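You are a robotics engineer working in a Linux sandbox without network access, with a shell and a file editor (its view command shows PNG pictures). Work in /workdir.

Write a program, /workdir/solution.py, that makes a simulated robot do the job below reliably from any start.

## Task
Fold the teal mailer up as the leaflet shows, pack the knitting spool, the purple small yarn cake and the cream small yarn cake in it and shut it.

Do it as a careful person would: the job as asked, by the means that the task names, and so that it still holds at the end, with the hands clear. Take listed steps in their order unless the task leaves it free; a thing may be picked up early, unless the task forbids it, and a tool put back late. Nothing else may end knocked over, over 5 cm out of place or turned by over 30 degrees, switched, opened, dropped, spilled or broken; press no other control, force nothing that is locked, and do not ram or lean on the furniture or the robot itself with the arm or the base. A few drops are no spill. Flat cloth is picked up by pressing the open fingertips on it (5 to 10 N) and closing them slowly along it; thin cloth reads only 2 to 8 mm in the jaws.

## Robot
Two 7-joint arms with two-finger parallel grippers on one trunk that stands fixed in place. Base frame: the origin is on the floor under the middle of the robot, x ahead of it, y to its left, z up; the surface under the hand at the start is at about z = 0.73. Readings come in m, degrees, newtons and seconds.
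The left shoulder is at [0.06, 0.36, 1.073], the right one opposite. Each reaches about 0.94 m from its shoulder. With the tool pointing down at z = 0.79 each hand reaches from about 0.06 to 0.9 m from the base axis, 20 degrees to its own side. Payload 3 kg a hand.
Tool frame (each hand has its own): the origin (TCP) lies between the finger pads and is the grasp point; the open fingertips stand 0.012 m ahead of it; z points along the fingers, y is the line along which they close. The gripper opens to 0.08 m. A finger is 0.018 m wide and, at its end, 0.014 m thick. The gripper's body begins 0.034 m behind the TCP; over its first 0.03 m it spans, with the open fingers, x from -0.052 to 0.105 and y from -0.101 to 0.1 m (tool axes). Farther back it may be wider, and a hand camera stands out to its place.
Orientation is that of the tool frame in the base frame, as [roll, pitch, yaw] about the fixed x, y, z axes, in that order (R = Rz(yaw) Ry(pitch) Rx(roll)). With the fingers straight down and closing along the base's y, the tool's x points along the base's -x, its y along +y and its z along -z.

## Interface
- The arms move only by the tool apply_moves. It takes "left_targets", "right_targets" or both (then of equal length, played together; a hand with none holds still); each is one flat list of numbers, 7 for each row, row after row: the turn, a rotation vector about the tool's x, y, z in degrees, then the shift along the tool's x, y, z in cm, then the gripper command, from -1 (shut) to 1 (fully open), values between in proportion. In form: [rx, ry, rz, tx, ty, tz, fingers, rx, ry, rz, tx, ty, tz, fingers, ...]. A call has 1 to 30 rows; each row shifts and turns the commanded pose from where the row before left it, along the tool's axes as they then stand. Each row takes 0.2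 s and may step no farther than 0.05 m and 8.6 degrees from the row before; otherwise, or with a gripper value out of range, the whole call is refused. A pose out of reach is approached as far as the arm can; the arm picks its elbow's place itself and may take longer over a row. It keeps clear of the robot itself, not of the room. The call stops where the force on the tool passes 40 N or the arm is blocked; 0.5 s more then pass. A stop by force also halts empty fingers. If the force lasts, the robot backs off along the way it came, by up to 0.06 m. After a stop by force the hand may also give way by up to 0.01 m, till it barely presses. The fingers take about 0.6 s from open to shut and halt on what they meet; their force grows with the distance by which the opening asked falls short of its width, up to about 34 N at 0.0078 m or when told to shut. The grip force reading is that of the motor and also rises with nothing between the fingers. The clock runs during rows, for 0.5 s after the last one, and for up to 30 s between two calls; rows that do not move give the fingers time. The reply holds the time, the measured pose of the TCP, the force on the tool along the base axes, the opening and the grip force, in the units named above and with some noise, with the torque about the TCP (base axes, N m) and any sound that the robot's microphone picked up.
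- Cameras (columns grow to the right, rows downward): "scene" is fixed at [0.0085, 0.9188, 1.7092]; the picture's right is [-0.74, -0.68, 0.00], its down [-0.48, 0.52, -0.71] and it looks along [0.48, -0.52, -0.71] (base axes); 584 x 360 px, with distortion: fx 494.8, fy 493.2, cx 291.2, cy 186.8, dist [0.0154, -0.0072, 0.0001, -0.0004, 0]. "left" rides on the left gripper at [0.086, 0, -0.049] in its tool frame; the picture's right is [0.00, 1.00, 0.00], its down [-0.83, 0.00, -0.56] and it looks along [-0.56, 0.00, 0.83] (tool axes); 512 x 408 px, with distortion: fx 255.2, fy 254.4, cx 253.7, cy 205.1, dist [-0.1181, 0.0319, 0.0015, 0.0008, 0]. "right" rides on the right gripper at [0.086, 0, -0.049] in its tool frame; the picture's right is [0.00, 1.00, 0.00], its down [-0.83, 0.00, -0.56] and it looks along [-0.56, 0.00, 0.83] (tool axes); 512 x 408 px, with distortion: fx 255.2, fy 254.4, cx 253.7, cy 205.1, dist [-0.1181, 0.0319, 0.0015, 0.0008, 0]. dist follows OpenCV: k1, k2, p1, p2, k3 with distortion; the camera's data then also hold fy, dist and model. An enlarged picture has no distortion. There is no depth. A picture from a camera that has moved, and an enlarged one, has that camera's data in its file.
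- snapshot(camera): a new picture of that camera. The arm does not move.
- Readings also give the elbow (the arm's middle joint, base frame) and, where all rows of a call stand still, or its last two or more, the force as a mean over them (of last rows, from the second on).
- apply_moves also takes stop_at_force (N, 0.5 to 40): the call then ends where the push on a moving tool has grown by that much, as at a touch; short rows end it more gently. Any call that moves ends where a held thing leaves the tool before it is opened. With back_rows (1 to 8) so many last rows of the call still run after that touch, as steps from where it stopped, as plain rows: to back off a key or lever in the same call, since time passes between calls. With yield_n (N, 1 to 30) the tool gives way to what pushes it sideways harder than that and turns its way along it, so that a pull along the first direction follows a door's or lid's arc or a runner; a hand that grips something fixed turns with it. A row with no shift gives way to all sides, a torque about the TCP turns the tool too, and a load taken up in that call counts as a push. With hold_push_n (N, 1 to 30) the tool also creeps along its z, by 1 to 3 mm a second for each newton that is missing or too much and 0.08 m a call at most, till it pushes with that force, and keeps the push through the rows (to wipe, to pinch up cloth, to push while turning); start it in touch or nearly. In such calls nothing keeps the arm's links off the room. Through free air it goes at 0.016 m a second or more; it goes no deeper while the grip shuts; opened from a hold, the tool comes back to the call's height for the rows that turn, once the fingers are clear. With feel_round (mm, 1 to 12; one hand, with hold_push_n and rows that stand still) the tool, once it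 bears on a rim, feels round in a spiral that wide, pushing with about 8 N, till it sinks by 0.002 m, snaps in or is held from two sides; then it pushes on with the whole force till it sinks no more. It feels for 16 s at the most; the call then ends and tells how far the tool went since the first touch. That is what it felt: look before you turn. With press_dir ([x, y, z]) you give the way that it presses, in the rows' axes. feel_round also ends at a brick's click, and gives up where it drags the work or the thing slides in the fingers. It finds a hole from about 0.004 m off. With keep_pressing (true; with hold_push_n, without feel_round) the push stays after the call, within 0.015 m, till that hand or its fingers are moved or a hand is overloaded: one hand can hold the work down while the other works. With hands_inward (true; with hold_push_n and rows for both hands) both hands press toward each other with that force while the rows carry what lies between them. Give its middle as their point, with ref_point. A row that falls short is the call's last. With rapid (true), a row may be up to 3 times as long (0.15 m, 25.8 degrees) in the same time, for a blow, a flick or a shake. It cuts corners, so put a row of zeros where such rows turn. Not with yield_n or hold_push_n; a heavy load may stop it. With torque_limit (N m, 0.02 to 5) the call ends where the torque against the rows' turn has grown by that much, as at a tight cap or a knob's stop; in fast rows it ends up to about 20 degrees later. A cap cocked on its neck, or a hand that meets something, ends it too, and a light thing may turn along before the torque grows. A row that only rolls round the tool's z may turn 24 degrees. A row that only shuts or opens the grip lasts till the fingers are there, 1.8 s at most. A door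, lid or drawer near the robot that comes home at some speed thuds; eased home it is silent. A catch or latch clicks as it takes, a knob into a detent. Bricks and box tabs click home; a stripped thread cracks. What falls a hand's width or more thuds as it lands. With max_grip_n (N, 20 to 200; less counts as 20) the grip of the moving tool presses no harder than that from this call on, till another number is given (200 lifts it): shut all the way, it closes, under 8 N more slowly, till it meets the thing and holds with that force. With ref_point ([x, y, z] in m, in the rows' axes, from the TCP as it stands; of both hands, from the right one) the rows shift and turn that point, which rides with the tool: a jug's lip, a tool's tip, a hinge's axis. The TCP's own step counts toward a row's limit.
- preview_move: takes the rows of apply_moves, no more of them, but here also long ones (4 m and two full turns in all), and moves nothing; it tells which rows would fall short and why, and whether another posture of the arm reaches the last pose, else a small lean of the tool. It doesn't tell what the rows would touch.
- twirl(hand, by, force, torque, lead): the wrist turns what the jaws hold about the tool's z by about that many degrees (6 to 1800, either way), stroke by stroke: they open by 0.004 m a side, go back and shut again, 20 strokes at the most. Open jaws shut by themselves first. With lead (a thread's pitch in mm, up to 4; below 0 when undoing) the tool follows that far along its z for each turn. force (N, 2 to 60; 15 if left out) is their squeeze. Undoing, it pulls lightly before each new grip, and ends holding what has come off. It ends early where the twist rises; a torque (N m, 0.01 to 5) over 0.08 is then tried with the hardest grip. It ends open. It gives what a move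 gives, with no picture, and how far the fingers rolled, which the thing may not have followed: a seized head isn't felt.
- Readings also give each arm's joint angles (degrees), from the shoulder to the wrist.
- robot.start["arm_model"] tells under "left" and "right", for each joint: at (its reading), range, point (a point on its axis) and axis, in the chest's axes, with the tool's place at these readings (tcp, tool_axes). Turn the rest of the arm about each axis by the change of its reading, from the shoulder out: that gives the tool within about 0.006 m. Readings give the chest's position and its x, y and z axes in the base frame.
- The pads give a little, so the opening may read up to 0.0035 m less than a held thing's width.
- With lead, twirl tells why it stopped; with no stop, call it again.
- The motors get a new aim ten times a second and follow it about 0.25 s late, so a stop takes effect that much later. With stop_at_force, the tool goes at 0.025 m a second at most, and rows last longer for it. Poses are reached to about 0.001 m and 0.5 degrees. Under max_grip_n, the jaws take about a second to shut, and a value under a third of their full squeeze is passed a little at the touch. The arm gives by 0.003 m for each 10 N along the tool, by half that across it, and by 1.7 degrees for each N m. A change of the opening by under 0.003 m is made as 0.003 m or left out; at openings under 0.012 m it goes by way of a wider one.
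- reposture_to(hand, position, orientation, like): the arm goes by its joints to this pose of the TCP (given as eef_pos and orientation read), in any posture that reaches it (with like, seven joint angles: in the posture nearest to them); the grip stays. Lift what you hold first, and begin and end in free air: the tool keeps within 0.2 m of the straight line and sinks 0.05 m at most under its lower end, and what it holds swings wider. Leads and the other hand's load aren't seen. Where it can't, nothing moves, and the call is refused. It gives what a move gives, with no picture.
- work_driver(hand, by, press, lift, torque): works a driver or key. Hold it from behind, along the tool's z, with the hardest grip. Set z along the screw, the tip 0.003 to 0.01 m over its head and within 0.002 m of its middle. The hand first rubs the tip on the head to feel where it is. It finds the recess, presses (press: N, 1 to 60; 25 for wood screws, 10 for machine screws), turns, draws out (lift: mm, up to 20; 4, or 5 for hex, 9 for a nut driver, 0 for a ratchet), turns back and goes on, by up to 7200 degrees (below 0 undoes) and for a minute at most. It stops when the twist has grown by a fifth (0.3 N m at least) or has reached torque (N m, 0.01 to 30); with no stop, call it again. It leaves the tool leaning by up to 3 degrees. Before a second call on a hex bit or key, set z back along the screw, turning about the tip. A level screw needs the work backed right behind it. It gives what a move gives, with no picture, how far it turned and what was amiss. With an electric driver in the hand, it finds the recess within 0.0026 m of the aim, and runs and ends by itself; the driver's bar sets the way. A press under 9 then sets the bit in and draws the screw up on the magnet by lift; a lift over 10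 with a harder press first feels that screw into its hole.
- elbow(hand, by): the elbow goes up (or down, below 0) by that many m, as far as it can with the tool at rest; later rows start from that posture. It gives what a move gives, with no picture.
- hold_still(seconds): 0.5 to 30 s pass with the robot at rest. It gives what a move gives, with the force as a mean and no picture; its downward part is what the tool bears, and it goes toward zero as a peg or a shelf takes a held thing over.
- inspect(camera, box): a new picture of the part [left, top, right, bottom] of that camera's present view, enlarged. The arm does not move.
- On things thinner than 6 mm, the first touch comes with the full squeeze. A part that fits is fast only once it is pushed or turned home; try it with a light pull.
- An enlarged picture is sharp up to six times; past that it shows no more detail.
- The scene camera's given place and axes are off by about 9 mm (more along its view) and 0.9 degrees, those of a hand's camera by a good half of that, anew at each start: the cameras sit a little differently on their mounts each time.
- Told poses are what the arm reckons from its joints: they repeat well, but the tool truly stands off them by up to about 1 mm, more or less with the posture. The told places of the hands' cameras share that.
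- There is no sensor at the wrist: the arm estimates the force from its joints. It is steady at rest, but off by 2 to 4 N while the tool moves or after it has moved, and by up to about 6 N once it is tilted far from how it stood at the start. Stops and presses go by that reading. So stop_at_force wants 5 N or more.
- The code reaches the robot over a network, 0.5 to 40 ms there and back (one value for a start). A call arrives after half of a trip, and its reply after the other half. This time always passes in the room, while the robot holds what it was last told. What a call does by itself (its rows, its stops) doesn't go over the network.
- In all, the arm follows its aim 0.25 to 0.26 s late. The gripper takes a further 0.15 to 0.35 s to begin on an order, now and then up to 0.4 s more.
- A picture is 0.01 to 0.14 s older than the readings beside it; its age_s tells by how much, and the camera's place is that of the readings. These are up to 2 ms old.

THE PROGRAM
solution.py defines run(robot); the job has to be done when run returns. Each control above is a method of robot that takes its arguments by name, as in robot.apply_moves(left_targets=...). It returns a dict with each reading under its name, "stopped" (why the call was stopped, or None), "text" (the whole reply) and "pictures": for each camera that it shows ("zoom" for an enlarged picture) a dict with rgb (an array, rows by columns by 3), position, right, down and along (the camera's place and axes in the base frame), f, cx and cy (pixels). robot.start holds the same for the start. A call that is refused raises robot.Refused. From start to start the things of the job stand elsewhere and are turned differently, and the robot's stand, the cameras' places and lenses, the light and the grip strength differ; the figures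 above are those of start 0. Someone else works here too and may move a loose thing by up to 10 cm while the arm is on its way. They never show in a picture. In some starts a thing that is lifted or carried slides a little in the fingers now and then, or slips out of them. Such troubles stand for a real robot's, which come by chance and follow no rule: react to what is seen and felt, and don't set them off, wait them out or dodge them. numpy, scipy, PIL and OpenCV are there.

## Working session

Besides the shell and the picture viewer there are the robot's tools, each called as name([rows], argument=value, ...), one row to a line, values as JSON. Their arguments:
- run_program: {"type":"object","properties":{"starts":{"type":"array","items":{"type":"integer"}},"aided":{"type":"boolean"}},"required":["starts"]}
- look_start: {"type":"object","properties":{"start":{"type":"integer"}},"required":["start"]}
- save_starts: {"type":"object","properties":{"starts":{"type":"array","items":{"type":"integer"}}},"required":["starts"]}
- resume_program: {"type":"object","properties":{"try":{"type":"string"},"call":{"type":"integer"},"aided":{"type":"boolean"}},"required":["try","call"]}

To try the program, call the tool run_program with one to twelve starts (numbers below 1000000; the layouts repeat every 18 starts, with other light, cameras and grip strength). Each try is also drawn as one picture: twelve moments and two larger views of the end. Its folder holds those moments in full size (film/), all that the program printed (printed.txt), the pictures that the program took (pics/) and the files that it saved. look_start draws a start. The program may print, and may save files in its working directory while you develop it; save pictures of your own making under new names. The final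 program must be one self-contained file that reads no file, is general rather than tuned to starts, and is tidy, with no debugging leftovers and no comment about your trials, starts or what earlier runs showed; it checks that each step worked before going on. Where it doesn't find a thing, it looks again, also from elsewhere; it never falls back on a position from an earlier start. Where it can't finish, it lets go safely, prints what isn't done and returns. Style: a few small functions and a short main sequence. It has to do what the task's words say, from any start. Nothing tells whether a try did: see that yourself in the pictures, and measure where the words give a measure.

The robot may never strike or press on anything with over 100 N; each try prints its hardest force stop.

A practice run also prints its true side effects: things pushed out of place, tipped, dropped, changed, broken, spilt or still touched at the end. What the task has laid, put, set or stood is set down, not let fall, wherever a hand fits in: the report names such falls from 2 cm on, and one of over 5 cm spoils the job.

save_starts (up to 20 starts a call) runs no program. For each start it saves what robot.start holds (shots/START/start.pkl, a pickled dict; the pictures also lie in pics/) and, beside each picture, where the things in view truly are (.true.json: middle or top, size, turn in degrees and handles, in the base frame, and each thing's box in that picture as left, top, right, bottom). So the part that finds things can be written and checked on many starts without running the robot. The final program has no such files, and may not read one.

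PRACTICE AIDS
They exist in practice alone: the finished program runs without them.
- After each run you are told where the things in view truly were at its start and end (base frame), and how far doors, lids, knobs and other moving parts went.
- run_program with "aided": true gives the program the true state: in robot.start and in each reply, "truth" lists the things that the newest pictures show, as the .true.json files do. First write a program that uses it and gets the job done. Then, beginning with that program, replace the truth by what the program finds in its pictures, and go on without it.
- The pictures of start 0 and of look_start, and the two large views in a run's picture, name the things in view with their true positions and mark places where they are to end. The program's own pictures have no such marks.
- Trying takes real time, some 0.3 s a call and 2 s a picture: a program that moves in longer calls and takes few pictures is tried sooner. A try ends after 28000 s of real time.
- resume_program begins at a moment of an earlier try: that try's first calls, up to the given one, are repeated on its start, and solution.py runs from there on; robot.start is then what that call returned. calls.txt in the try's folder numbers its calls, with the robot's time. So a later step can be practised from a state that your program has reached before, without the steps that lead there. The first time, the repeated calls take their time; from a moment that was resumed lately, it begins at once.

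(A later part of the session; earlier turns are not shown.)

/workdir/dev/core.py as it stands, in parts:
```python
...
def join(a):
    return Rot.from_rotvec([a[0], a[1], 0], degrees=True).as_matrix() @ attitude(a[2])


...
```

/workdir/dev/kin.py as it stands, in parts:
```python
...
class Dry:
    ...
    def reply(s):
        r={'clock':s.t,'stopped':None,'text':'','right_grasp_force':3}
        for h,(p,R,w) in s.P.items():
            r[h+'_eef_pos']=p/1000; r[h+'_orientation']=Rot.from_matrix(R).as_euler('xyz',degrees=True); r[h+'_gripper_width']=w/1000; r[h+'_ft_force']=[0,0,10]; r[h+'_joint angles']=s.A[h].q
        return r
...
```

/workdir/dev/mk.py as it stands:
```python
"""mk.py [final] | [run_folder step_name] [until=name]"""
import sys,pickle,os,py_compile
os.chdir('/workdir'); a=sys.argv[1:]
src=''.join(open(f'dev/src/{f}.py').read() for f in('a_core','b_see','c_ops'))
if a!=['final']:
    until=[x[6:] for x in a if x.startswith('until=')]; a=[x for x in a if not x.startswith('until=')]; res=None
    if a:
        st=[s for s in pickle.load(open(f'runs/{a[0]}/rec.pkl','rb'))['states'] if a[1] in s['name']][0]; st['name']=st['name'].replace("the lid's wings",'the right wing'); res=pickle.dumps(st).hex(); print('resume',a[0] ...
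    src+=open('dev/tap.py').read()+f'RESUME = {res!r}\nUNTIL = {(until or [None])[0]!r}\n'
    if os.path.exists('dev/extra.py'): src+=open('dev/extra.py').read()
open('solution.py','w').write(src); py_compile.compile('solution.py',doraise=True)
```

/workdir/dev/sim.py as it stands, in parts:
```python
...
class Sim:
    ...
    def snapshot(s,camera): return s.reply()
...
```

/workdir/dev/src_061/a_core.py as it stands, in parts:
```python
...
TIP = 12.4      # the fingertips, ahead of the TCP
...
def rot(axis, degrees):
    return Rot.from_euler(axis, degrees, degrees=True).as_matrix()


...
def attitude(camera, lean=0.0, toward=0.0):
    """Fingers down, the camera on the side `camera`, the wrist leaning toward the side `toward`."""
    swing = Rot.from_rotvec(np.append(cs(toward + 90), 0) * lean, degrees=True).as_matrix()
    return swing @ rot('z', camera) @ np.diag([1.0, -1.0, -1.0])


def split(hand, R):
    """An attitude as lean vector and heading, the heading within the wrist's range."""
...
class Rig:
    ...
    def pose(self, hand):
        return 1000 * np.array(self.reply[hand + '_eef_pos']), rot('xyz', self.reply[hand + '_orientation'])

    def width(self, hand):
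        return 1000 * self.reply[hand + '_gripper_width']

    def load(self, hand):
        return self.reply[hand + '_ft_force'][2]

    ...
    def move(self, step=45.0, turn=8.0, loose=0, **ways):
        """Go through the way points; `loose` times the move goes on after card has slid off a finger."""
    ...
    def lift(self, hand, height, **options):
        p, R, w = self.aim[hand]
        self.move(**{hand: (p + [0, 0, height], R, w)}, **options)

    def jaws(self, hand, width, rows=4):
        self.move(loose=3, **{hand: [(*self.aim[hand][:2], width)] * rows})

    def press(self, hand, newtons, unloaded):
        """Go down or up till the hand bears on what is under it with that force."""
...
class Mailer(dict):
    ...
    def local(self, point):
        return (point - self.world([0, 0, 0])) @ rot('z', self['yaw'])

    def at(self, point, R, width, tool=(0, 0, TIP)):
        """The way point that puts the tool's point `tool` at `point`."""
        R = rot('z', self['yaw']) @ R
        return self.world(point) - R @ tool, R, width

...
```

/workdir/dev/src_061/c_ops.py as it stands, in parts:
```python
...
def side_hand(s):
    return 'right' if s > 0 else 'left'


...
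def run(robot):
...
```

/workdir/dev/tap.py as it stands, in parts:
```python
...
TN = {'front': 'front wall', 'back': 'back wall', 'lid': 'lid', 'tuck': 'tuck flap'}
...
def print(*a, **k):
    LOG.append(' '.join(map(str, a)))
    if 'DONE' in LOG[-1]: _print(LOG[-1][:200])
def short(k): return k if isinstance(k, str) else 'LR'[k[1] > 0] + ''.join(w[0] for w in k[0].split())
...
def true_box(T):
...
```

```bash
cd /workdir && cat dev/calls.py; python - <<'E'
import re,glob,pickle,numpy as np,subprocess
for f in sorted(glob.glob('runs/06[01]_*/log.txt')):
    t=open(f).read(); run=f.split('/')[-2]
    for c in re.findall(r'~ (\d+) heard: click',t):
        c=int(c); out=subprocess.run(['python','dev/calls.py',run,str(c-4),str(c)],capture_output=True,text=True).stdout.strip().split('\n')
        print(run,c); print('\n'.join('   '+re.sub(r' +',' ',l)[:100] for l in out[-4:]))
E
```

```text
import sys,pickle
for f in('a_core',): exec(open(f'/workdir/dev/src/{f}.py').read())
np.set_printoptions(precision=1, suppress=True, linewidth=200)
import glob
R=pickle.load(open(glob.glob(f'/workdir/runs/{sys.argv[1]}*/rec.pkl')[0],'rb')); a,b=int(sys.argv[2]),int(sys.argv[3]); both=len(sys.argv)>4 and sys.argv[4]
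for c in R['calls']:
    if a<=c['call']<=b and c['box']:
        B=Mailer(c['box']); M=rot('z',B['yaw']); r=c['reply']; out=f"{c['call']} {c['by'][:9]}"
        for h in (HANDS if both=='b' else c['hands']):
            p=1000*np.array(r[h+'_eef_pos']); Q=rot('xyz',r[h+'_orientation'])
            out+=f" |{h[0]} tip{B.local(p+TIP*Q[:,2])} e{(p-c['aim'][h][0])@M} F{np.array(r[h+'_ft_force'])@M} w{1000*r[h+'_gripper_width']:.1f}"
            if both=='j': out+=f" {np.round(r[h+'_joint angles']).astype(int)}"
        print(re.sub(r'\[ +','[',re.sub(' +',' ',out)))
060_start20 260
   257 latch |l tip[-83.7 0.4 20. ] e[-0.2 0.3 2. ] F[-2.5 -0.6 4.8] w23.2
   258 latch |l tip[-86.5 0. 20.3] e[1.3 0. 0.8] F[3.1 -0.5 2.8] w19.4
   259 latch |l tip[-90.1 0.5 21.1] e[-2.1 0.5 1.6] F[-3.6 0.4 2.7] w9.3
   260 latch |l tip[-89.7 0.4 12.4] e[-0.2 0.3 2.4] F[0.2 -4.5 8.2] w13.3
061_start21 359
   356 press |r tip[88.9 0.4 14. ] e[-0.4 0.2 13.3] F[6.3 -6.2 23.3] w13.0
   357 latch |r tip[89.1 0.7 13.9] e[-0.3 0.5 13.2] F[6.9 -7.3 25.8] w9.2
   358 latch |r tip[88.7 1.2 13.6] e[-0.7 1. 12.9] F[-0.1 1. 0.7] w13.2
   359 press |r tip[87.6 1.4 12.5] e[-1.8 1.2 12.4] F[0.3 -1.9 20.2] w13.2
061_start21 392
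   389 latch |l tip[-84.2 0.2 18.9] e[-0.8 0.2 0.9] F[-1.1 0.3 2.1] w23.8
   390 latch |l tip[-87.8 0. 20.2] e[0.1 -0. 0.7] F[0.1 -0.9 5.3] w17.2
   391 latch |l tip[-90.8 0.2 20.9] e[-2.7 0.2 1.4] F[-5.2 0. 4.7] w9.2
   392 latch |l tip[-89.8 0.4 12.4] e[-0.2 0.3 2.4] F[-1.8 -1.8 8.1] w13.2
061_start24 354
   351 latch |r tip[88.6 0.9 13.5] e[-0.9 0.7 11.8] F[6.5 -6.4 22.6] w9.3
   352 latch |r tip[88.3 1. 13.6] e[-1.2 0.9 11.9] F[1.9 0.2 1.2] w13.3
   353 press |r tip[87.1 1.5 12.6] e[-2.3 1.3 11.5] F[1. -3.7 20.8] w13.3
   354 press |r tip[86.7 1.5 12.2] e[-2.7 1.3 12.9] F[3.3 -5.4 24.3] w13.3
061_start24 396
   393 press |l tip[-87.2 1.4 14. ] e[2.1 1.4 9.1] F[4.9 -2.2 26.4] w17.7
   394 latch |l tip[-90.5 1.5 13. ] e[-1. 1.4 8.1] F[-0.8 -1.5 25.6] w10.4
   395 latch |l tip[-90.8 1.9 12.5] e[-1.3 1.8 7.6] F[-1.7 0.3 1. ] w13.3
   396 press |l tip[-90.2 1.6 10.9] e[-0.7 1.5 6.6] F[0.1 -0.7 19.3] w13.3
061_start25 366
   363 latch |r tip[89.4 1.1 13.7] e[0. 1. 3.7] F[2. -3.2 8.8] w13.3
   364 press |r tip[89.4 1.1 13.6] e[0. 1. 4.2] F[0.9 -1.9 8.2] w13.3
   365 press |r tip[88.9 0.9 12.9] e[-0.5 0.8 7.5] F[3. -5.1 14.9] w12.9
   366 press |r tip[88.6 1. 12.5] e[-0.8 0.9 10.6] F[4.1 -7.8 19.2] w12.9
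061_start25 400
   397 latch |l tip[-83.2 0.1 19.1] e[0.2 0.1 1.1] F[-0.4 -2.2 2.8] w22.8
   398 latch |l tip[-86.2 0.3 20.5] e[1.6 0.4 1. ] F[3.8 -0.2 4.9] w17.0
   399 latch |l tip[-89.5 -0. 21.1] e[-1.5 0. 1.6] F[-2.8 -3.3 4.4] w9.2
   400 latch |l tip[-89.2 1.4 12.4] e[0.3 1.3 2.4] F[-1.7 -2.1 6.9] w13.3
061_start31 294
   291 latch |r tip[88.9 1.8 13.3] e[-0.5 1.7 12.7] F[2.9 -4.7 22.2] w9.1
   292 latch |r tip[88.9 2.3 13.4] e[-0.6 2.2 12.8] F[-0.4 -0.4 -0.2] w13.3
   293 press |r tip[87.6 2.3 12.4] e[-1.8 2.2 12.3] F[0.1 -2.4 18.5] w13.3
   294 press |r tip[87.1 2.4 11.2] e[-2.3 2.3 13.3] F[-0.4 -1.4 19.2] w13.3
061_start31 331
   328 press |l tip[-89.7 1. 13.2] e[-0.3 0.9 7.8] F[-1. -4.7 19.3] w13.3
   329 press |l tip[-89.8 1.1 13.2] e[-0.4 1. 10.8] F[0.8 -6.6 26. ] w13.3
   330 press |l tip[-89.8 1.1 13.2] e[-0.4 1. 12. ] F[0.7 -7.5 28.6] w13.3
   331 latch |l tip[-89.4 1.8 12.4] e[0.1 1.7 11.2] F[1.9 -5.2 28.3] w9.5
061_start33 245
   242 press |r tip[87.9 0.8 13.6] e[-1.4 0.7 12.5] F[4.2 -7.8 25. ] w13.2
   243 latch |r tip[87.9 0.8 13.6] e[-1.4 0.7 12.5] F[4.4 -7.6 25. ] w9.9
   244 latch |r tip[89. 0.8 13.9] e[-0.4 0.7 12.8] F[-0.8 -1.9 0.6] w13.2
   245 press |r tip[87.3 1.3 12.5] e[-2. 1.2 12. ] F[3.2 -4.2 23.6] w13.2
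061_start33 315
   312 latch |l tip[-83.4 0.4 19.6] e[0. 0.4 1.6] F[0.8 -1.5 5.1] w22.7
   313 latch |l tip[-87.4 -0.2 20.1] e[0.5 -0.2 0.6] F[3.5 -0.3 0.6] w16.5
   314 latch |l tip[-89.6 0.3 20.5] e[-1.6 0.3 1. ] F[-1.3 0.1 1.7] w9.2
   315 latch |l tip[-89.6 0.3 12.2] e[-0.1 0.3 2.2] F[2.1 -1.9 5.8] w13.2
061_start35 298
   295 latch |r tip[89.2 1.9 13.5] e[-0.3 1.7 13.3] F[6. -7.6 25. ] w9.2
   296 latch |r tip[89.2 2.2 13.6] e[-0.3 2. 13.4] F[-0.2 -1.3 1.4] w13.2
   297 press |r tip[87.8 2.3 12.5] e[-1.6 2.2 12.9] F[-0.7 -5.4 22.1] w13.2
   298 press |r tip[87.5 2.3 12.1] e[-1.9 2.2 14.1] F[-0.4 -3.7 24.3] w13.2
061_start35 330
   327 latch |l tip[-82.6 0.9 19.5] e[0.9 0.9 1.5] F[3.4 1.3 3.9] w23.2
   328 latch |l tip[-85.7 0.3 20.9] e[2.2 0.3 1.4] F[3.7 -1.3 3.1] w17.9
   329 latch |l tip[-89.2 0.7 21.2] e[-1.1 0.7 1.7] F[-1.1 -2.4 4.9] w9.4
   330 latch |l tip[-89.4 0.4 12.5] e[0.1 0.4 2.5] F[2.4 -5. 8.1] w13.3
```

```bash
cd /workdir && cat > dev/extra.py <<'E'
def probe(rig, box, tag, hand):
    for c in ('left', 'scene', 'right'): rig.robot.snapshot(camera=c)
    t = true_box(DEV['T']) or {}
    T = DEV['T']; p, Q = rig.pose(hand); M = rot('z', box['yaw'])
    a = ' '.join(f"{short(k)}={T['teal mailer ' + n]['now']:.1f}" for k, n in TN.items() if 'teal mailer ' + n in T and (isinstance(k, str) or k[1] > 0) and 'wing' not in n and 'tuck' not in n)
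    print('  ', tag, 'tip', box.local(p + TIP * Q[:, 2]), 'F', np.array(rig.reply[hand + '_ft_force']) @ M, f'w{rig.width(hand):.1f}', 'clicks', rig.clicks, a, 'z', T.get('teal mailer', {}).get('centre'), T.get('teal mailer', {}).get('tilt'))
def latch(rig, box, s, home):
    def astride(u, z, width):
        return box.at([s * u, 0, z], attitude(-90), width)
    hand = side_hand(s)
    probe(rig, box, 'rolled', hand)
    rig.move(step=2, turn=2, loose=3, **{hand: astride(83.5, 18, 22)})
    probe(rig, box, '22', hand)
    rig.move(step=2, loose=3, **{hand: astride(88, 19.5, 14)})
    probe(rig, box, '14', hand)
    unloaded = np.clip(rig.load(hand), -3, 3)
    rig.jaws(hand, 0, 8)
    probe(rig, box, 'squeezed', hand)
    rig.move(step=3, loose=3, **{hand: [astride(89.5, 18, 13)] * 4 + [astride(89.5, 10, 13)]})
    probe(rig, box, 'down', hand)
    rig.press(hand, 20, unloaded)
    probe(rig, box, 'pressed', hand)
    z = box.local(rig.aim[hand][0])[2] - TIP
    for u in (92, 94, 90, 87, 85):
        rig.move(step=1, loose=3, **{hand: astride(u, z, 13)})
        probe(rig, box, f'u{u}', hand)
    raise SystemExit
E
python dev/mk.py 061_start24 "right wall"
```

```text
resume 061_start24 call 236 the right wall
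```

```bash
cd /workdir && sed -i 's/    raise SystemExit/    raise KeyError/' dev/extra.py && python dev/mk.py 061_start24 "right wall"
```

```text
resume 061_start24 call 236 the right wall
```

resume_program(try="061_start24", call=236, aided=true)

```text
start 24: the program crashed; ended at 392 s after 60 calls; force stops 2, the hardest at 40 N; side effects: kit box front is still touched; kit box right side is still touched; kit box right roll is still touched; picture: runs/062_start24/film.png
truly, at the start (base frame, m): teal mailer middle [0.561, 0.161, 0.731], turned -106.0 degrees; knitting spool middle [0.691, -0.181, 0.751], turned 119.0 degrees; teal mailer inside top [0.564, 0.16, 0.733], turned -106.0 degrees; small yarn cake middle [0.614, -0.211, 0.753], turned -61.0 degrees; small yarn cake middle [0.551, -0.274, 0.753], turned -21.0 degrees; teal mailer front wall middle [0.48, 0.185, 0.731], turned to 0.0 degrees (shut 90.0, open 0.0); teal mailer right front ear middle [0.449, 0.074, 0.731], turned to -0.0 degrees (shut 90.0, open 0.0); teal mailer left front ear middle [0.513, 0.294, 0.731], turned to -0.0 degrees (shut 90.0, open 0.0); teal mailer right outer wall middle [0.527, 0.045, 0.731], turned to -0.0 degrees (shut 90.0, open 0.0); teal mailer left outer wall middle [0.595, 0.277, 0.731], turned to -0.0 degrees (shut 90.0, open 0.0); teal mailer back wall middle [0.641, 0.137, 0.731], turned to -0.0 degrees (shut 90.0, open 0.0); teal mailer right wall top middle [0.518, 0.015, 0.731], turned to 0.0 degrees (shut 90.0, open 0.0); wooden tray middle [0.62, -0.222, 0.737], turned 119.0 degrees; teal mailer left wall top middle [0.603, 0.307, 0.731], turned to 0.0 degrees (shut 90.0, open 0.0); teal mailer right inner wall middle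 [0.509, -0.014, 0.731], turned to 0.0 degrees (shut 90.0, open 0.0); teal mailer right back ear middle [0.608, 0.028, 0.731], turned to 0.0 degrees (shut 90.0, open 0.0)
truly, at the end (base frame, m): teal mailer middle [0.536, 0.259, 0.731], turned -90.0 degrees; teal mailer right outer wall middle [0.536, 0.166, 0.759], turned to 90.5 degrees (shut 90.0, open 0.0); teal mailer right inner wall middle [0.536, 0.174, 0.762], turned to 107.1 degrees (shut 90.0, open 0.0); teal mailer right front ear middle [0.504, 0.17, 0.758], turned to 91.7 degrees (shut 90.0, open 0.0); teal mailer right wall top middle [0.536, 0.169, 0.788], turned to 69.3 degrees (shut 90.0, open 0.0); teal mailer left front ear middle [0.503, 0.351, 0.758], turned to 83.8 degrees (shut 90.0, open 0.0); teal mailer front wall middle [0.479, 0.259, 0.759], turned to 89.4 degrees (shut 90.0, open 0.0); teal mailer left outer wall middle [0.535, 0.38, 0.732], turned to 0.9 degrees (shut 90.0, open 0.0); teal mailer left back ear middle [0.571, 0.353, 0.761], turned to 80.0 degrees (shut 90.0, open 0.0); teal mailer back wall middle [0.596, 0.259, 0.759], turned to 82.7 degrees (shut 90.0, open 0.0); teal mailer left wall top middle [0.535, 0.411, 0.732], turned to 0.1 degrees (shut 90.0, open 0.0); teal mailer right lid wing middle [0.612, 0.157, 0.841], turned to 0.0 degrees (shut 90.0, open 0.0); teal mailer left inner wall middle [0.535, 0.441, 0.733], turned to 0.0 degrees (shut 90.0, open 0.0); teal mailer lid middle [0.612, 0.259, 0.84], turned to -6.2 degrees (shut 90.0, open 0.0); teal mailer tuck flap middle [0.631, 0.259, 0.916], turned to -1.4 degrees (shut 90.0, open 0.0); wooden tray middle [0.62, -0.222, 0.737], turned 119.0 degrees
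truly, parts that move: teal mailer front wall turns from 90 (shut) to 0 (open) degrees: 0 at the start, 0 to 143.3 on the way, 89.4 at the end; teal mailer right front ear turns from 90 (shut) to 0 (open) degrees: -0 at the start, -19.5 to 151.8 on the way, 91.7 at the end; teal mailer left front ear turns from 90 (shut) to 0 (open) degrees: -0 at the start, -19.5 to 152.1 on the way, 83.8 at the end; teal mailer right outer wall turns from 90 (shut) to 0 (open) degrees: -0 at the start, -4.5 to 90.6 on the way, 90.5 at the end; teal mailer left outer wall turns from 90 (shut) to 0 (open) degrees: -0 at the start, -0 to 3.2 on the way, 0.9 at the end; teal mailer back wall turns from 90 (shut) to 0 (open) degrees: -0 at the start, -0.1 to 143.9 on the way, 82.7 at the end; teal mailer right wall top turns from 90 (shut) to 0 (open) degrees: 0 at the start, -0.2 to 78.2 on the way, 69.3 at the end; teal mailer left wall top turns from 90 (shut) to 0 (open) degrees: 0 at the start, 0 to 0.1 on the way, 0.1 at the end
Traceback (most recent call last):
  File "solution.py", line 1134, in run
    attempt(rig, box, *step)
    ~~~~~~~^^^^^^^^^^^^^^^^^
  File "solution.py", line 986, in attempt
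    action()
    ~~~~~~^^
  File "solution.py", line 1012, in <lambda>
    yield f'the {side_hand(s)} wall', place, lambda: side_wall(rig, box, s, home), {('outer', s): (89.6, 8)}, lambda _: rig.clicks >= home
                                                     ~~~~~~~~~^^^^^^^^^^^^^^^^^^^
  File "solution.py", line 747, in side_wall
    latch(rig, box, s, home)
    ~~~~~^^^^^^^^^^^^^^^^^^^
  File "solution.py", line 1169, in latch
    raise KeyError
KeyError
```

```bash
cd /workdir && cat runs/062*/log.txt | sed 's/  */ /g'; ls runs/062*/pics | tail -30 | tr '\n' ' '
```

```text
the right wall
 rolled tip [79.5 -0.2 21.2] F [-0.4 -0.5 4.4] w30.4 clicks 0 front=89.7 back=80.1 lid=-6.2 Rfe=89.4 Rbe=89.1 Ro=88.3 Rr=66.7 Ri=85.3 z [0.535, 0.259, 0.731] 0
 22 tip [83.1 0.1 18.7] F [-1.7 -0.7 0.9] w22.3 clicks 0 front=89.7 back=80.5 lid=-6.2 Rfe=89.4 Ro=88.8 Rr=65.5 Ri=97.1 z [0.535, 0.259, 0.732] 0
 14 tip [87.9 -0.3 18.3] F [ 0.2 -2. -0.4] w14.5 clicks 0 front=89.8 back=81.1 lid=-6.2 Rfe=89.5 Ro=89.5 Rr=65.1 Ri=107.3 z [0.535, 0.257, 0.732] 0
 squeezed tip [89.1 0.7 19. ] F [ 3.3 -1.7 0.9] w9.0 clicks 0 front=90.0 back=82.2 lid=-6.2 Rfe=89.7 Ro=90.2 Rr=65.5 Ri=114.3 z [0.535, 0.259, 0.732] 0
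 down tip [88.7 0. 13.8] F [ 0.9 -3.2 10.1] w13.3 clicks 0 front=89.6 back=82.4 lid=-6.2 Rfe=89.5 Ro=89.9 Rr=67.5 Ri=109.1 z [0.535, 0.258, 0.731] 0
 pressed tip [88.3 0.1 13.5] F [ 2.4 -4.6 17.8] w13.0 clicks 0 front=89.6 back=82.6 lid=-6.2 Rfe=89.6 Ro=90.0 Rr=69.7 Ri=106.8 z [0.535, 0.258, 0.731] 0
 u92 tip [88.7 0.1 13.6] F [-0.8 -3.7 16.3] w13.3 clicks 0 front=89.6 back=82.7 lid=-6.2 Rfe=89.5 Ro=89.7 Rr=69.8 Ri=106.6 z [0.535, 0.258, 0.731] 0
 u94 tip [89. 0. 13.6] F [-6.9 0.6 14.7] w13.6 clicks 0 front=89.6 back=82.7 lid=-6.2 Rfe=89.5 Ro=89.6 Rr=69.8 Ri=106.6 z [0.535, 0.258, 0.731] 0
 u90 tip [88.7 0.1 13.6] F [ 3.4 -5.3 18. ] w13.3 clicks 0 front=89.5 back=82.7 lid=-6.2 Rfe=89.6 Ro=89.9 Rr=69.5 Ri=106.9 z [0.535, 0.258, 0.731] 0
 u87 tip [87.8 0.7 13.5] F [ 9.3 -5.2 18.1] w13.0 clicks 0 front=89.5 back=82.7 lid=-6.2 Rfe=90.5 Ro=90.6 Rr=69.3 Ri=107.2 z [0.535, 0.258, 0.731] 0
 u85 tip [86.8 1.4 13.4] F [ 9.1 -5.6 19.2] w13.3 clicks 0 front=89.4 back=82.7 lid=-6.2 Rfe=91.7 Ro=90.5 Rr=69.3 Ri=107.1 z [0.536, 0.259, 0.731] 0
317_left.json 317_left.png 318_scene.json 318_scene.png 319_right.json 319_right.png 321_left.json 321_left.png 322_scene.json 322_scene.png 323_right.json 323_right.png 325_left.json 325_left.png 326_scene.json 326_scene.png 327_right.json 327_right.png 329_left.json 329_left.png 330_scene.json 330_scene.png 331_right.json 331_right.png 333_left.json 333_left.png 334_scene.json 334_scene.png 335_right.json 335_right.png 
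```

```bash
cd /workdir && python - <<'E'
s=open('dev/extra.py').read()
i=s.index("    probe(rig, box, 'rolled', hand)")
s=s[:i]+'''    rig.move(step=2, turn=2, loose=3, **{hand: astride(83.5, 18, 22)})
    rig.move(step=2, loose=3, **{hand: astride(88, 19.5, 14)})
    unloaded = np.clip(rig.load(hand), -3, 3)
    W = 9.2
    rig.move(step=2, loose=3, **{hand: [astride(89.5, 17, W)] * 5})
    print(rig.reply[hand + '_grasp_force'])
    probe(rig, box, 'light', hand)
    rig.move(step=3, loose=3, **{hand: astride(89.5, 10, W)})
    probe(rig, box, 'down', hand)
    rig.press(hand, 15, unloaded)
    probe(rig, box, 'pressed', hand)
    rig.press(hand, 27, unloaded)
    probe(rig, box, 'pressed', hand)
    rig.jaws(hand, 24, 3)
    rig.move(step=4, loose=3, **{hand: astride(90, 20, 24)})
    rig.move(**{hand: astride(90, 100, 24)})
    probe(rig, box, 'left', hand)
'''
open('dev/extra.py','w').write(s)
E
python dev/mk.py 061_start24 "right wall" "until=the left wall"
```

```text
resume 061_start24 call 236 the right wall
```

resume_program(try="061_start24", call=236, aided=true)

```text
start 24: the program ran to its end; ended at 602 s after 271 calls; force stops 0; side effects: none; picture: runs/063_start24/film.png
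truly, at the start (base frame, m): teal mailer middle [0.561, 0.161, 0.731], turned -106.0 degrees; knitting spool middle [0.691, -0.181, 0.751], turned 119.0 degrees; teal mailer inside top [0.564, 0.16, 0.733], turned -106.0 degrees; small yarn cake middle [0.614, -0.211, 0.753], turned -61.0 degrees; small yarn cake middle [0.551, -0.274, 0.753], turned -21.0 degrees; teal mailer front wall middle [0.48, 0.185, 0.731], turned to 0.0 degrees (shut 90.0, open 0.0); teal mailer right front ear middle [0.449, 0.074, 0.731], turned to -0.0 degrees (shut 90.0, open 0.0); teal mailer left front ear middle [0.513, 0.294, 0.731], turned to -0.0 degrees (shut 90.0, open 0.0); teal mailer right outer wall middle [0.527, 0.045, 0.731], turned to -0.0 degrees (shut 90.0, open 0.0); teal mailer left outer wall middle [0.595, 0.277, 0.731], turned to -0.0 degrees (shut 90.0, open 0.0); teal mailer back wall middle [0.641, 0.137, 0.731], turned to -0.0 degrees (shut 90.0, open 0.0); teal mailer right wall top middle [0.518, 0.015, 0.731], turned to 0.0 degrees (shut 90.0, open 0.0); wooden tray middle [0.62, -0.222, 0.737], turned 119.0 degrees; teal mailer left wall top middle [0.603, 0.307, 0.731], turned to 0.0 degrees (shut 90.0, open 0.0); teal mailer right inner wall middle [0.509, -0.014, 0.731], turned to 0.0 degrees (shut 90.0, open 0.0); teal mailer right back ear middle [0.608, 0.028, 0.731], turned to 0.0 degrees (shut 90.0, open 0.0)
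truly, at the end (base frame, m): teal mailer middle [0.532, 0.256, 0.731], turned -90.0 degrees; knitting spool middle [0.691, -0.181, 0.751], turned 119.0 degrees; teal mailer inside top [0.536, 0.256, 0.733], turned -90.0 degrees; small yarn cake middle [0.614, -0.211, 0.753], turned -61.0 degrees; small yarn cake middle [0.551, -0.274, 0.753], turned -21.0 degrees; teal mailer right lid wing middle [0.617, 0.154, 0.839], turned to 0.0 degrees (shut 90.0, open 0.0); teal mailer left lid wing middle [0.618, 0.358, 0.839], turned to 0.0 degrees (shut 90.0, open 0.0); teal mailer tuck flap middle [0.642, 0.256, 0.912], turned to -1.3 degrees (shut 90.0, open 0.0); teal mailer right inner wall middle [0.532, 0.145, 0.787], turned to 71.8 degrees (shut 90.0, open 0.0); teal mailer lid middle [0.617, 0.256, 0.837], turned to -6.0 degrees (shut 90.0, open 0.0); teal mailer right wall top middle [0.532, 0.121, 0.772], turned to 40.7 degrees (shut 90.0, open 0.0); teal mailer right back ear middle [0.57, 0.161, 0.762], turned to 77.4 degrees (shut 90.0, open 0.0); teal mailer left back ear middle [0.57, 0.35, 0.762], turned to 79.7 degrees (shut 90.0, open 0.0); teal mailer right front ear middle [0.497, 0.164, 0.76], turned to 84.3 degrees (shut 90.0, open 0.0); teal mailer left front ear middle [0.497, 0.349, 0.76], turned to 83.6 degrees (shut 90.0, open 0.0); teal mailer right outer wall middle [0.532, 0.142, 0.75], turned to 41.9 degrees (shut 90.0, open 0.0)
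truly, parts that move: teal mailer front wall turns from 90 (shut) to 0 (open) degrees: 0 at the start, 0 to 90.2 on the way, 84 at the end; teal mailer right front ear turns from 90 (shut) to 0 (open) degrees: -0 at the start, -0 to 90 on the way, 84.3 at the end; teal mailer left front ear turns from 90 (shut) to 0 (open) degrees: -0 at the start, -0 to 83.9 on the way, 83.6 at the end; teal mailer right outer wall turns from 90 (shut) to 0 (open) degrees: -0 at the start, -0 to 90.5 on the way, 41.9 at the end; teal mailer left outer wall turns from 90 (shut) to 0 (open) degrees: -0 at the start, -0 to 3.2 on the way, 0.3 at the end; teal mailer back wall turns from 90 (shut) to 0 (open) degrees: -0 at the start, -0 to 82.7 on the way, 77.8 at the end; teal mailer right wall top turns from 90 (shut) to 0 (open) degrees: 0 at the start, -0.2 to 78.5 on the way, 40.7 at the end; teal mailer left wall top turns from 90 (shut) to 0 (open) degrees: 0 at the start, 0 to 0 on the way, 0 at the end
NOT DONE: the right wall (the mailer is not seen in the shape that it should have)
```

```bash
cd /workdir && cat runs/063*/log.txt | sed 's/  */ /g; s/ z \[.*//'
```

```text
the right wall
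 ! 254 stopped in row 6 (right hand): the held thing left the tool; the commanded pose is now the measured one
11.3
 light tip [89.3 0.5 16.5] F [3.2 1. 0.8] w9.3 clicks 0 front=89.6 back=82.4 lid=-6.3 Rfe=89.7 Rbe=89.7 Ro=90.2 Rr=65.6 Ri=114.3
 down tip [89.3 0.8 13.7] F [ 3.7 -2.2 7.7] w10.1 clicks 0 front=89.6 back=82.4 lid=-6.3 Rfe=89.6 Ro=90.1 Rr=67.4 Ri=111.4
 pressed tip [89. 1. 13.5] F [ 4.4 -2.8 14.4] w10.4 clicks 0 front=89.5 back=82.6 lid=-6.3 Rfe=89.6 Ro=90.1 Rr=69.1 Ri=109.4
 pressed tip [88.1 1.5 13.5] F [ 9.1 -7.4 26.4] w11.0 clicks 0 front=89.4 back=82.7 lid=-6.3 Rfe=89.8 Ro=90.4 Rr=69.2 Ri=109.3
 left tip [ 90.4 0.6 100.7] F [ 0.7 -1.8 0.1] w24.1 clicks 0 front=89.6 back=82.1 lid=-6.3 Rfe=86.4 Rbe=81.6 Ro=51.6 Rr=39.8 Ri=64.4
 low match 0.65
 low match 0.66
 low match 0.62
 low match 0.62
 low match 0.66
 low match 0.66
 look c300 t413 q0.66 at 536,258,-90.2 err [-1.3 0.6] 0.4 lid=-18/-6 Rbe=90/82 Ro=51/51 Rr=90/40 Ri=90/64 Lfe=91/84 Lbe=86/80
 ! 311 stopped in row 6 (right hand): the held thing left the tool; the commanded pose is now the measured one
23.3
 light tip [89.5 0. 17.6] F [ 1.5 -0.2 2.6] w9.0 clicks 0 front=89.8 back=81.2 lid=-6.2 Rfe=89.9 Rbe=89.9 Ro=90.5 Rr=59.0 Ri=120.4
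 down tip [89.2 0.2 17.6] F [ 5.9 -4.1 14.9] w9.0 clicks 0 front=89.8 back=81.3 lid=-6.2 Rfe=89.9 Ro=90.5 Rr=59.5 Ri=120.0
 pressed tip [89.1 0.6 17.5] F [ 6.9 -4.9 16.9] w9.0 clicks 0 front=89.8 back=81.4 lid=-6.2 Rfe=89.9 Ro=90.5 Rr=59.8 Ri=119.7
 pressed tip [88.7 1.1 17.4] F [ 8.8 -6.5 26. ] w9.0 clicks 0 front=89.8 back=81.5 lid=-6.2 Rfe=89.9 Ro=90.4 Rr=60.6 Ri=119.0
 left tip [90.2 0.7 99.6] F [ 2.1 0. -0.1] w24.1 clicks 0 front=89.9 back=81.6 lid=-6.2 Rfe=86.6 Rbe=81.6 Ro=51.8 Rr=39.6 Ri=70.5
 low match 0.63
 low match 0.64
 low match 0.60
 low match 0.61
 low match 0.63
 low match 0.62
 look c354 t463 q0.62 at 539,259,-89.9 err [-1.2 1.9] 0.1 lid=-18/-6 Rbe=90/82 Ro=51/52 Rr=90/40 Ri=90/70 Lfe=91/84 Lbe=86/80
 ! 365 stopped in row 6 (right hand): the held thing left the tool; the commanded pose is now the measured one
22.8
 light tip [89.4 0.5 17.6] F [ 1.7 -1.7 2.9] w9.0 clicks 0 front=89.8 back=81.2 lid=-6.1 Rfe=89.9 Rbe=90.0 Ro=90.5 Rr=58.7 Ri=120.7
 down tip [89.1 0.7 17.6] F [ 7. -6.2 16.3] w9.0 clicks 0 front=89.7 back=81.3 lid=-6.1 Rfe=89.9 Ro=90.5 Rr=59.4 Ri=120.1
 pressed tip [89. 0.8 17.5] F [ 6.8 -5.9 16.1] w9.0 clicks 0 front=89.7 back=81.4 lid=-6.1 Rfe=89.9 Ro=90.5 Rr=59.7 Ri=119.8
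 pressed tip [88.7 1.1 17.6] F [ 8.3 -7.2 23.3] w9.0 clicks 0 front=89.7 back=81.5 lid=-6.1 Rfe=90.0 Ro=90.4 Rr=60.4 Ri=119.1
 left tip [ 90.1 0.1 100.3] F [ 1.8 -0.8 -0.6] w24.1 clicks 0 front=89.7 back=81.5 lid=-6.1 Rfe=86.5 Rbe=81.6 Ro=52.0 Rr=39.6 Ri=71.7
 low match 0.63
 low match 0.63
 low match 0.61
 low match 0.62
 low match 0.62
 low match 0.63
 look c408 t512 q0.63 at 541,260,-89.4 err [-0.8 1.3] 0.6 lid=-18/-6 Rbe=90/82 Ro=51/52 Rr=90/40 Ri=90/72 Lfe=91/84 Lbe=86/80
 ! 419 stopped in row 6 (right hand): the held thing left the tool; the commanded pose is now the measured one
2.7
 light tip [89.3 0.3 16.9] F [ 2.9 -0.2 1.4] w9.9 clicks 0 front=90.0 back=81.2 lid=-6.0 Rfe=90.0 Rbe=90.0 Ro=90.4 Rr=58.3 Ri=119.8
 down tip [88.7 0.9 14.5] F [ 4.6 -0.6 8.2] w10.1 clicks 0 front=89.8 back=81.5 lid=-6.0 Rfe=89.9 Ro=90.4 Rr=58.9 Ri=119.1
 pressed tip [88.6 1.1 14. ] F [ 6.2 -3.2 12.6] w10.4 clicks 0 front=89.7 back=82.1 lid=-6.0 Rfe=89.8 Ro=90.3 Rr=64.6 Ri=113.7
 pressed tip [88.2 1.7 13.6] F [ 8.3 -7.1 25.6] w11.0 clicks 0 front=89.5 back=82.6 lid=-6.0 Rfe=89.8 Ro=90.3 Rr=68.9 Ri=108.7
 left tip [ 89.8 -0.1 100.2] F [ 0.5 -0.8 1.1] w23.8 clicks 0 front=89.8 back=82.1 lid=-6.0 Rfe=86.5 Rbe=81.5 Ro=51.7 Rr=40.7 Ri=71.8
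 low match 0.66
 low match 0.65
 low match 0.62
 low match 0.62
 low match 0.64
 low match 0.64
 look c465 t563 q0.64 at 543,261,-89.4 err [-0.7 1.1] 0.0 lid=-17/-6 Rbe=90/82 Ro=51/52 Rr=90/41 Ri=90/72 Lfe=91/84 Lbe=86/80
 low match 0.53
 low match 0.53
 low match 0.45
 low match 0.42
 low match 0.57
 low match 0.53
 back off: the mailer is not seen in the shape that it should have
 low match 0.58
 low match 0.58
 low match 0.49
 low match 0.50
 low match 0.53
 low match 0.55
NOT DONE: the right wall (the mailer is not seen in the shape that it should have)
 back off: the mailer is not seen in the shape that it should have
```

```bash
cd /workdir && python - <<'E'
s=open('dev/extra.py').read()
i=s.index("    rig.move(step=2, turn=2")
s=s[:i]+'''    rig.move(step=2, turn=2, loose=3, **{hand: astride(83.5, 18, 22)})
    rig.move(step=2, loose=3, **{hand: astride(88, 17, 15)})
    unloaded = np.clip(rig.load(hand), -3, 3)
    for _ in range(3):
        rig.move(step=3, loose=3, **{hand: astride(90.5, 11, 15)})
        rig.press(hand, 10, unloaded)
        probe(rig, box, 'light', hand)
        rig.jaws(hand, 0, 6)
        probe(rig, box, 'shut', hand)
        rig.lift(hand, -5, step=3, loose=3)
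        probe(rig, box, 'loaded', hand)
        rig.jaws(hand, 13, 5)
        probe(rig, box, 'open', hand)
        rig.press(hand, 25, unloaded)
        probe(rig, box, 'pressed', hand)
        if rig.clicks >= home: break
    rig.jaws(hand, 24, 3)
    rig.move(step=4, loose=3, **{hand: astride(90, 20, 24)})
    rig.move(**{hand: astride(90, 100, 24)})
    probe(rig, box, 'left', hand)
    if rig.clicks < home: raise KeyError
'''
s=s.replace("k[1] > 0)","k[1] == (1 if hand == 'right' else -1))").replace(", 'z', T.get('teal mailer', {}).get('centre'), T.get('teal mailer', {}).get('tilt')","").replace("('left', 'scene', 'right')","('left', 'scene')")
open('dev/extra.py','w').write(s)
E
python dev/mk.py 061_start24 "right wall" "until=the left wall"
```

```text
resume 061_start24 call 236 the right wall
```

resume_program(try="061_start24", call=236, aided=true)

```text
start 24: the program crashed; ended at 418 s after 83 calls; force stops 0; side effects: kit box front is still touched; picture: runs/064_start24/film.png
truly, at the start (base frame, m): teal mailer middle [0.561, 0.161, 0.731], turned -106.0 degrees; knitting spool middle [0.691, -0.181, 0.751], turned 119.0 degrees; teal mailer inside top [0.564, 0.16, 0.733], turned -106.0 degrees; small yarn cake middle [0.614, -0.211, 0.753], turned -61.0 degrees; small yarn cake middle [0.551, -0.274, 0.753], turned -21.0 degrees; teal mailer front wall middle [0.48, 0.185, 0.731], turned to 0.0 degrees (shut 90.0, open 0.0); teal mailer right front ear middle [0.449, 0.074, 0.731], turned to -0.0 degrees (shut 90.0, open 0.0); teal mailer left front ear middle [0.513, 0.294, 0.731], turned to -0.0 degrees (shut 90.0, open 0.0); teal mailer right outer wall middle [0.527, 0.045, 0.731], turned to -0.0 degrees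 (shut 90.0, open 0.0); teal mailer left outer wall middle [0.595, 0.277, 0.731], turned to -0.0 degrees (shut 90.0, open 0.0); teal mailer back wall middle [0.641, 0.137, 0.731], turned to -0.0 degrees (shut 90.0, open 0.0); teal mailer right wall top middle [0.518, 0.015, 0.731], turned to 0.0 degrees (shut 90.0, open 0.0); wooden tray middle [0.62, -0.222, 0.737], turned 119.0 degrees; teal mailer left wall top middle [0.603, 0.307, 0.731], turned to 0.0 degrees (shut 90.0, open 0.0); teal mailer right inner wall middle [0.509, -0.014, 0.731], turned to 0.0 degrees (shut 90.0, open 0.0); teal mailer right back ear middle [0.608, 0.028, 0.731], turned to 0.0 degrees (shut 90.0, open 0.0)
truly, at the end (base frame, m): teal mailer middle [0.535, 0.258, 0.733], turned -90.0 degrees; teal mailer inside top [0.539, 0.258, 0.734], turned -90.0 degrees; small yarn cake middle [0.614, -0.211, 0.753], turned -61.0 degrees; teal mailer left front ear middle [0.503, 0.351, 0.758], turned to 83.8 degrees (shut 90.0, open 0.0); teal mailer right inner wall middle [0.534, 0.156, 0.795], turned to 64.6 degrees (shut 90.0, open 0.0); teal mailer front wall middle [0.478, 0.258, 0.76], turned to 89.6 degrees (shut 90.0, open 0.0); teal mailer right wall top middle [0.534, 0.131, 0.781], turned to 40.2 degrees (shut 90.0, open 0.0); teal mailer right lid wing middle [0.612, 0.157, 0.843], turned to 0.0 degrees (shut 90.0, open 0.0); teal mailer right back ear middle [0.57, 0.164, 0.763], turned to 81.6 degrees (shut 90.0, open 0.0); teal mailer right front ear middle [0.502, 0.167, 0.76], turned to 86.4 degrees (shut 90.0, open 0.0); teal mailer right outer wall middle [0.534, 0.147, 0.756], turned to 51.5 degrees (shut 90.0, open 0.0); teal mailer left outer wall middle [0.536, 0.379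, 0.732], turned to 1.0 degrees (shut 90.0, open 0.0); teal mailer left back ear middle [0.571, 0.352, 0.761], turned to 79.9 degrees (shut 90.0, open 0.0); teal mailer left wall top middle [0.536, 0.41, 0.732], turned to 0.0 degrees (shut 90.0, open 0.0); teal mailer lid middle [0.612, 0.259, 0.841], turned to -6.2 degrees (shut 90.0, open 0.0); teal mailer back wall middle [0.595, 0.258, 0.76], turned to 82.2 degrees (shut 90.0, open 0.0)
truly, parts that move: teal mailer front wall turns from 90 (shut) to 0 (open) degrees: 0 at the start, 0 to 90.1 on the way, 89.6 at the end; teal mailer right front ear turns from 90 (shut) to 0 (open) degrees: -0 at the start, -0 to 90.1 on the way, 86.4 at the end; teal mailer left front ear turns from 90 (shut) to 0 (open) degrees: -0 at the start, -0 to 83.9 on the way, 83.8 at the end; teal mailer right outer wall turns from 90 (shut) to 0 (open) degrees: -0 at the start, -0 to 90.5 on the way, 51.5 at the end; teal mailer left outer wall turns from 90 (shut) to 0 (open) degrees: -0 at the start, -0 to 3.2 on the way, 1 at the end; teal mailer back wall turns from 90 (shut) to 0 (open) degrees: -0 at the start, -0 to 82.8 on the way, 82.2 at the end; teal mailer right wall top turns from 90 (shut) to 0 (open) degrees: 0 at the start, -0.2 to 78.4 on the way, 40.2 at the end; teal mailer left wall top turns from 90 (shut) to 0 (open) degrees: 0 at the start, 0 to 0 on the way, 0 at the end
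Traceback (most recent call last):
  File "solution.py", line 1134, in run
    attempt(rig, box, *step)
    ~~~~~~~^^^^^^^^^^^^^^^^^
  File "solution.py", line 986, in attempt
    action()
    ~~~~~~^^
  File "solution.py", line 1012, in <lambda>
    yield f'the {side_hand(s)} wall', place, lambda: side_wall(rig, box, s, home), {('outer', s): (89.6, 8)}, lambda _: rig.clicks >= home
                                                     ~~~~~~~~~^^^^^^^^^^^^^^^^^^^
  File "solution.py", line 747, in side_wall
    latch(rig, box, s, home)
    ~~~~~^^^^^^^^^^^^^^^^^^^
  File "solution.py", line 1173, in latch
    if rig.clicks < home: raise KeyError
                          ^^^^^^^^^^^^^^
KeyError
```

```bash
cd /workdir && cat runs/064*/log.txt | sed 's/  */ /g; s/ z \[.*//'
```

```text
the right wall
 ! 254 stopped in row 3 (right hand): the held thing left the tool; the commanded pose is now the measured one
 light tip [87.8 -0.2 13.7] F [-1.4 -1.9 11.3] w15.1 clicks 0 front=89.5 back=82.1 lid=-6.2 Rfe=89.5 Rbe=89.5 Ro=89.4 Rr=69.8 Ri=103.1
 shut tip [89.1 0.2 13.5] F [ 1.6 -2.1 13. ] w12.5 clicks 0 front=89.4 back=82.3 lid=-6.2 Rfe=89.5 Rbe=89.6 Ro=89.6 Rr=70.0 Ri=105.5
 loaded tip [89.2 0.4 13.5] F [ 6.2 -6.1 24.5] w11.6 clicks 0 front=89.4 back=82.4 lid=-6.2 Rfe=89.5 Rbe=89.7 Ro=89.7 Rr=69.8 Ri=106.8
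 open tip [89.2 0.6 13.7] F [ 3.7 -0.3 2.8] w13.3 clicks 0 front=89.5 back=82.5 lid=-6.2 Rfe=89.6 Rbe=89.6 Ro=90.0 Rr=68.1 Ri=109.0
 pressed tip [88.2 1.3 13.4] F [ 7.5 -7. 25.5] w13.3 clicks 0 front=89.3 back=82.7 lid=-6.2 Rfe=90.1 Rbe=90.4 Ro=90.5 Rr=69.5 Ri=107.4
 light tip [89.3 1. 13.5] F [ 2.3 -3. 11.4] w16.2 clicks 0 front=89.3 back=82.7 lid=-6.2 Rfe=89.5 Rbe=89.5 Ro=89.8 Rr=69.9 Ri=106.0
 shut tip [89.1 1.1 13.5] F [ 0.7 -1.4 9.9] w9.3 clicks 0 front=89.3 back=82.7 lid=-6.2 Rfe=89.6 Rbe=89.6 Ro=90.0 Rr=69.6 Ri=110.5
 loaded tip [89. 1.2 13.5] F [ 2.9 -3.9 19.2] w9.3 clicks 0 front=89.3 back=82.7 lid=-6.2 Rfe=89.6 Rbe=89.6 Ro=90.0 Rr=69.7 Ri=110.3
 open tip [88.7 0.9 13.7] F [-0.2 -0.3 0.5] w13.6 clicks 0 front=89.4 back=82.7 lid=-6.2 Rfe=89.5 Rbe=89.5 Ro=89.7 Rr=68.3 Ri=107.6
 pressed tip [88. 1.4 13.4] F [ 0.8 -5.9 26.2] w13.3 clicks 0 front=89.2 back=82.7 lid=-6.2 Rfe=89.5 Rbe=90.0 Ro=89.9 Rr=70.2 Ri=105.7
 light tip [88.8 1. 13.7] F [-2.9 -1.3 11.6] w13.6 clicks 0 front=89.4 back=82.7 lid=-6.2 Rfe=89.5 Rbe=89.5 Ro=89.6 Rr=69.8 Ri=106.1
 shut tip [89.9 1.1 13.7] F [ 0.3 -3.4 10.9] w9.3 clicks 0 front=89.4 back=82.8 lid=-6.2 Rfe=89.6 Rbe=89.6 Ro=90.0 Rr=70.3 Ri=109.8
 loaded tip [89.7 1.2 13.7] F [ 5.1 -7.3 21.3] w9.3 clicks 0 front=89.4 back=82.8 lid=-6.2 Rfe=89.7 Rbe=89.7 Ro=90.2 Rr=70.3 Ri=109.8
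 open tip [89.2 1.4 13.9] F [-1.7 -2.1 1.9] w13.6 clicks 0 front=89.5 back=82.7 lid=-6.2 Rfe=89.5 Rbe=89.5 Ro=89.7 Rr=68.5 Ri=107.9
 pressed tip [88.7 1.7 13.6] F [ 3.4 -4.9 27. ] w13.3 clicks 0 front=89.3 back=82.7 lid=-6.2 Rfe=89.5 Rbe=89.5 Ro=89.6 Rr=70.7 Ri=105.7
 left tip [90.4 0.7 99.8] F [2.8 0.9 0.7] w24.4 clicks 0 front=89.6 back=82.2 lid=-6.2 Rfe=86.4 Rbe=81.6 Ro=51.5 Rr=40.2 Ri=64.6
```

```bash
cd /workdir && python - <<'E'
s=open('dev/extra.py').read()
i=s.index("    for _ in range(3):"); j=s.index("    rig.jaws(hand, 24, 3)")
s=s[:i]+'''    rig.move(step=3, loose=3, **{hand: [astride(95, 16, 26)] * 2})
    probe(rig, box, 'offset', hand)
    rig.move(step=3, loose=3, **{hand: astride(95, 10, 26)})
    rig.press(hand, 20, unloaded)
    probe(rig, box, 'pressed', hand)
    for w in (21, 17, 13, 9):
        rig.jaws(hand, w, 4)
        probe(rig, box, f'jaws{w} {rig.reply[hand + "_grasp_force"]}', hand)
        rig.press(hand, 22, unloaded)
        probe(rig, box, f'pressed', hand)
        if rig.clicks >= home: break
'''+s[j:].replace("rig.jaws(hand, 24, 3)","rig.jaws(hand, 34, 3)").replace(", 24)",", 34)").replace("astride(90,","astride(93,")
open('dev/extra.py','w').write(s)
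E
python dev/mk.py 061_start24 "right wall" "until=the left wall"
```

```text
resume 061_start24 call 236 the right wall
```

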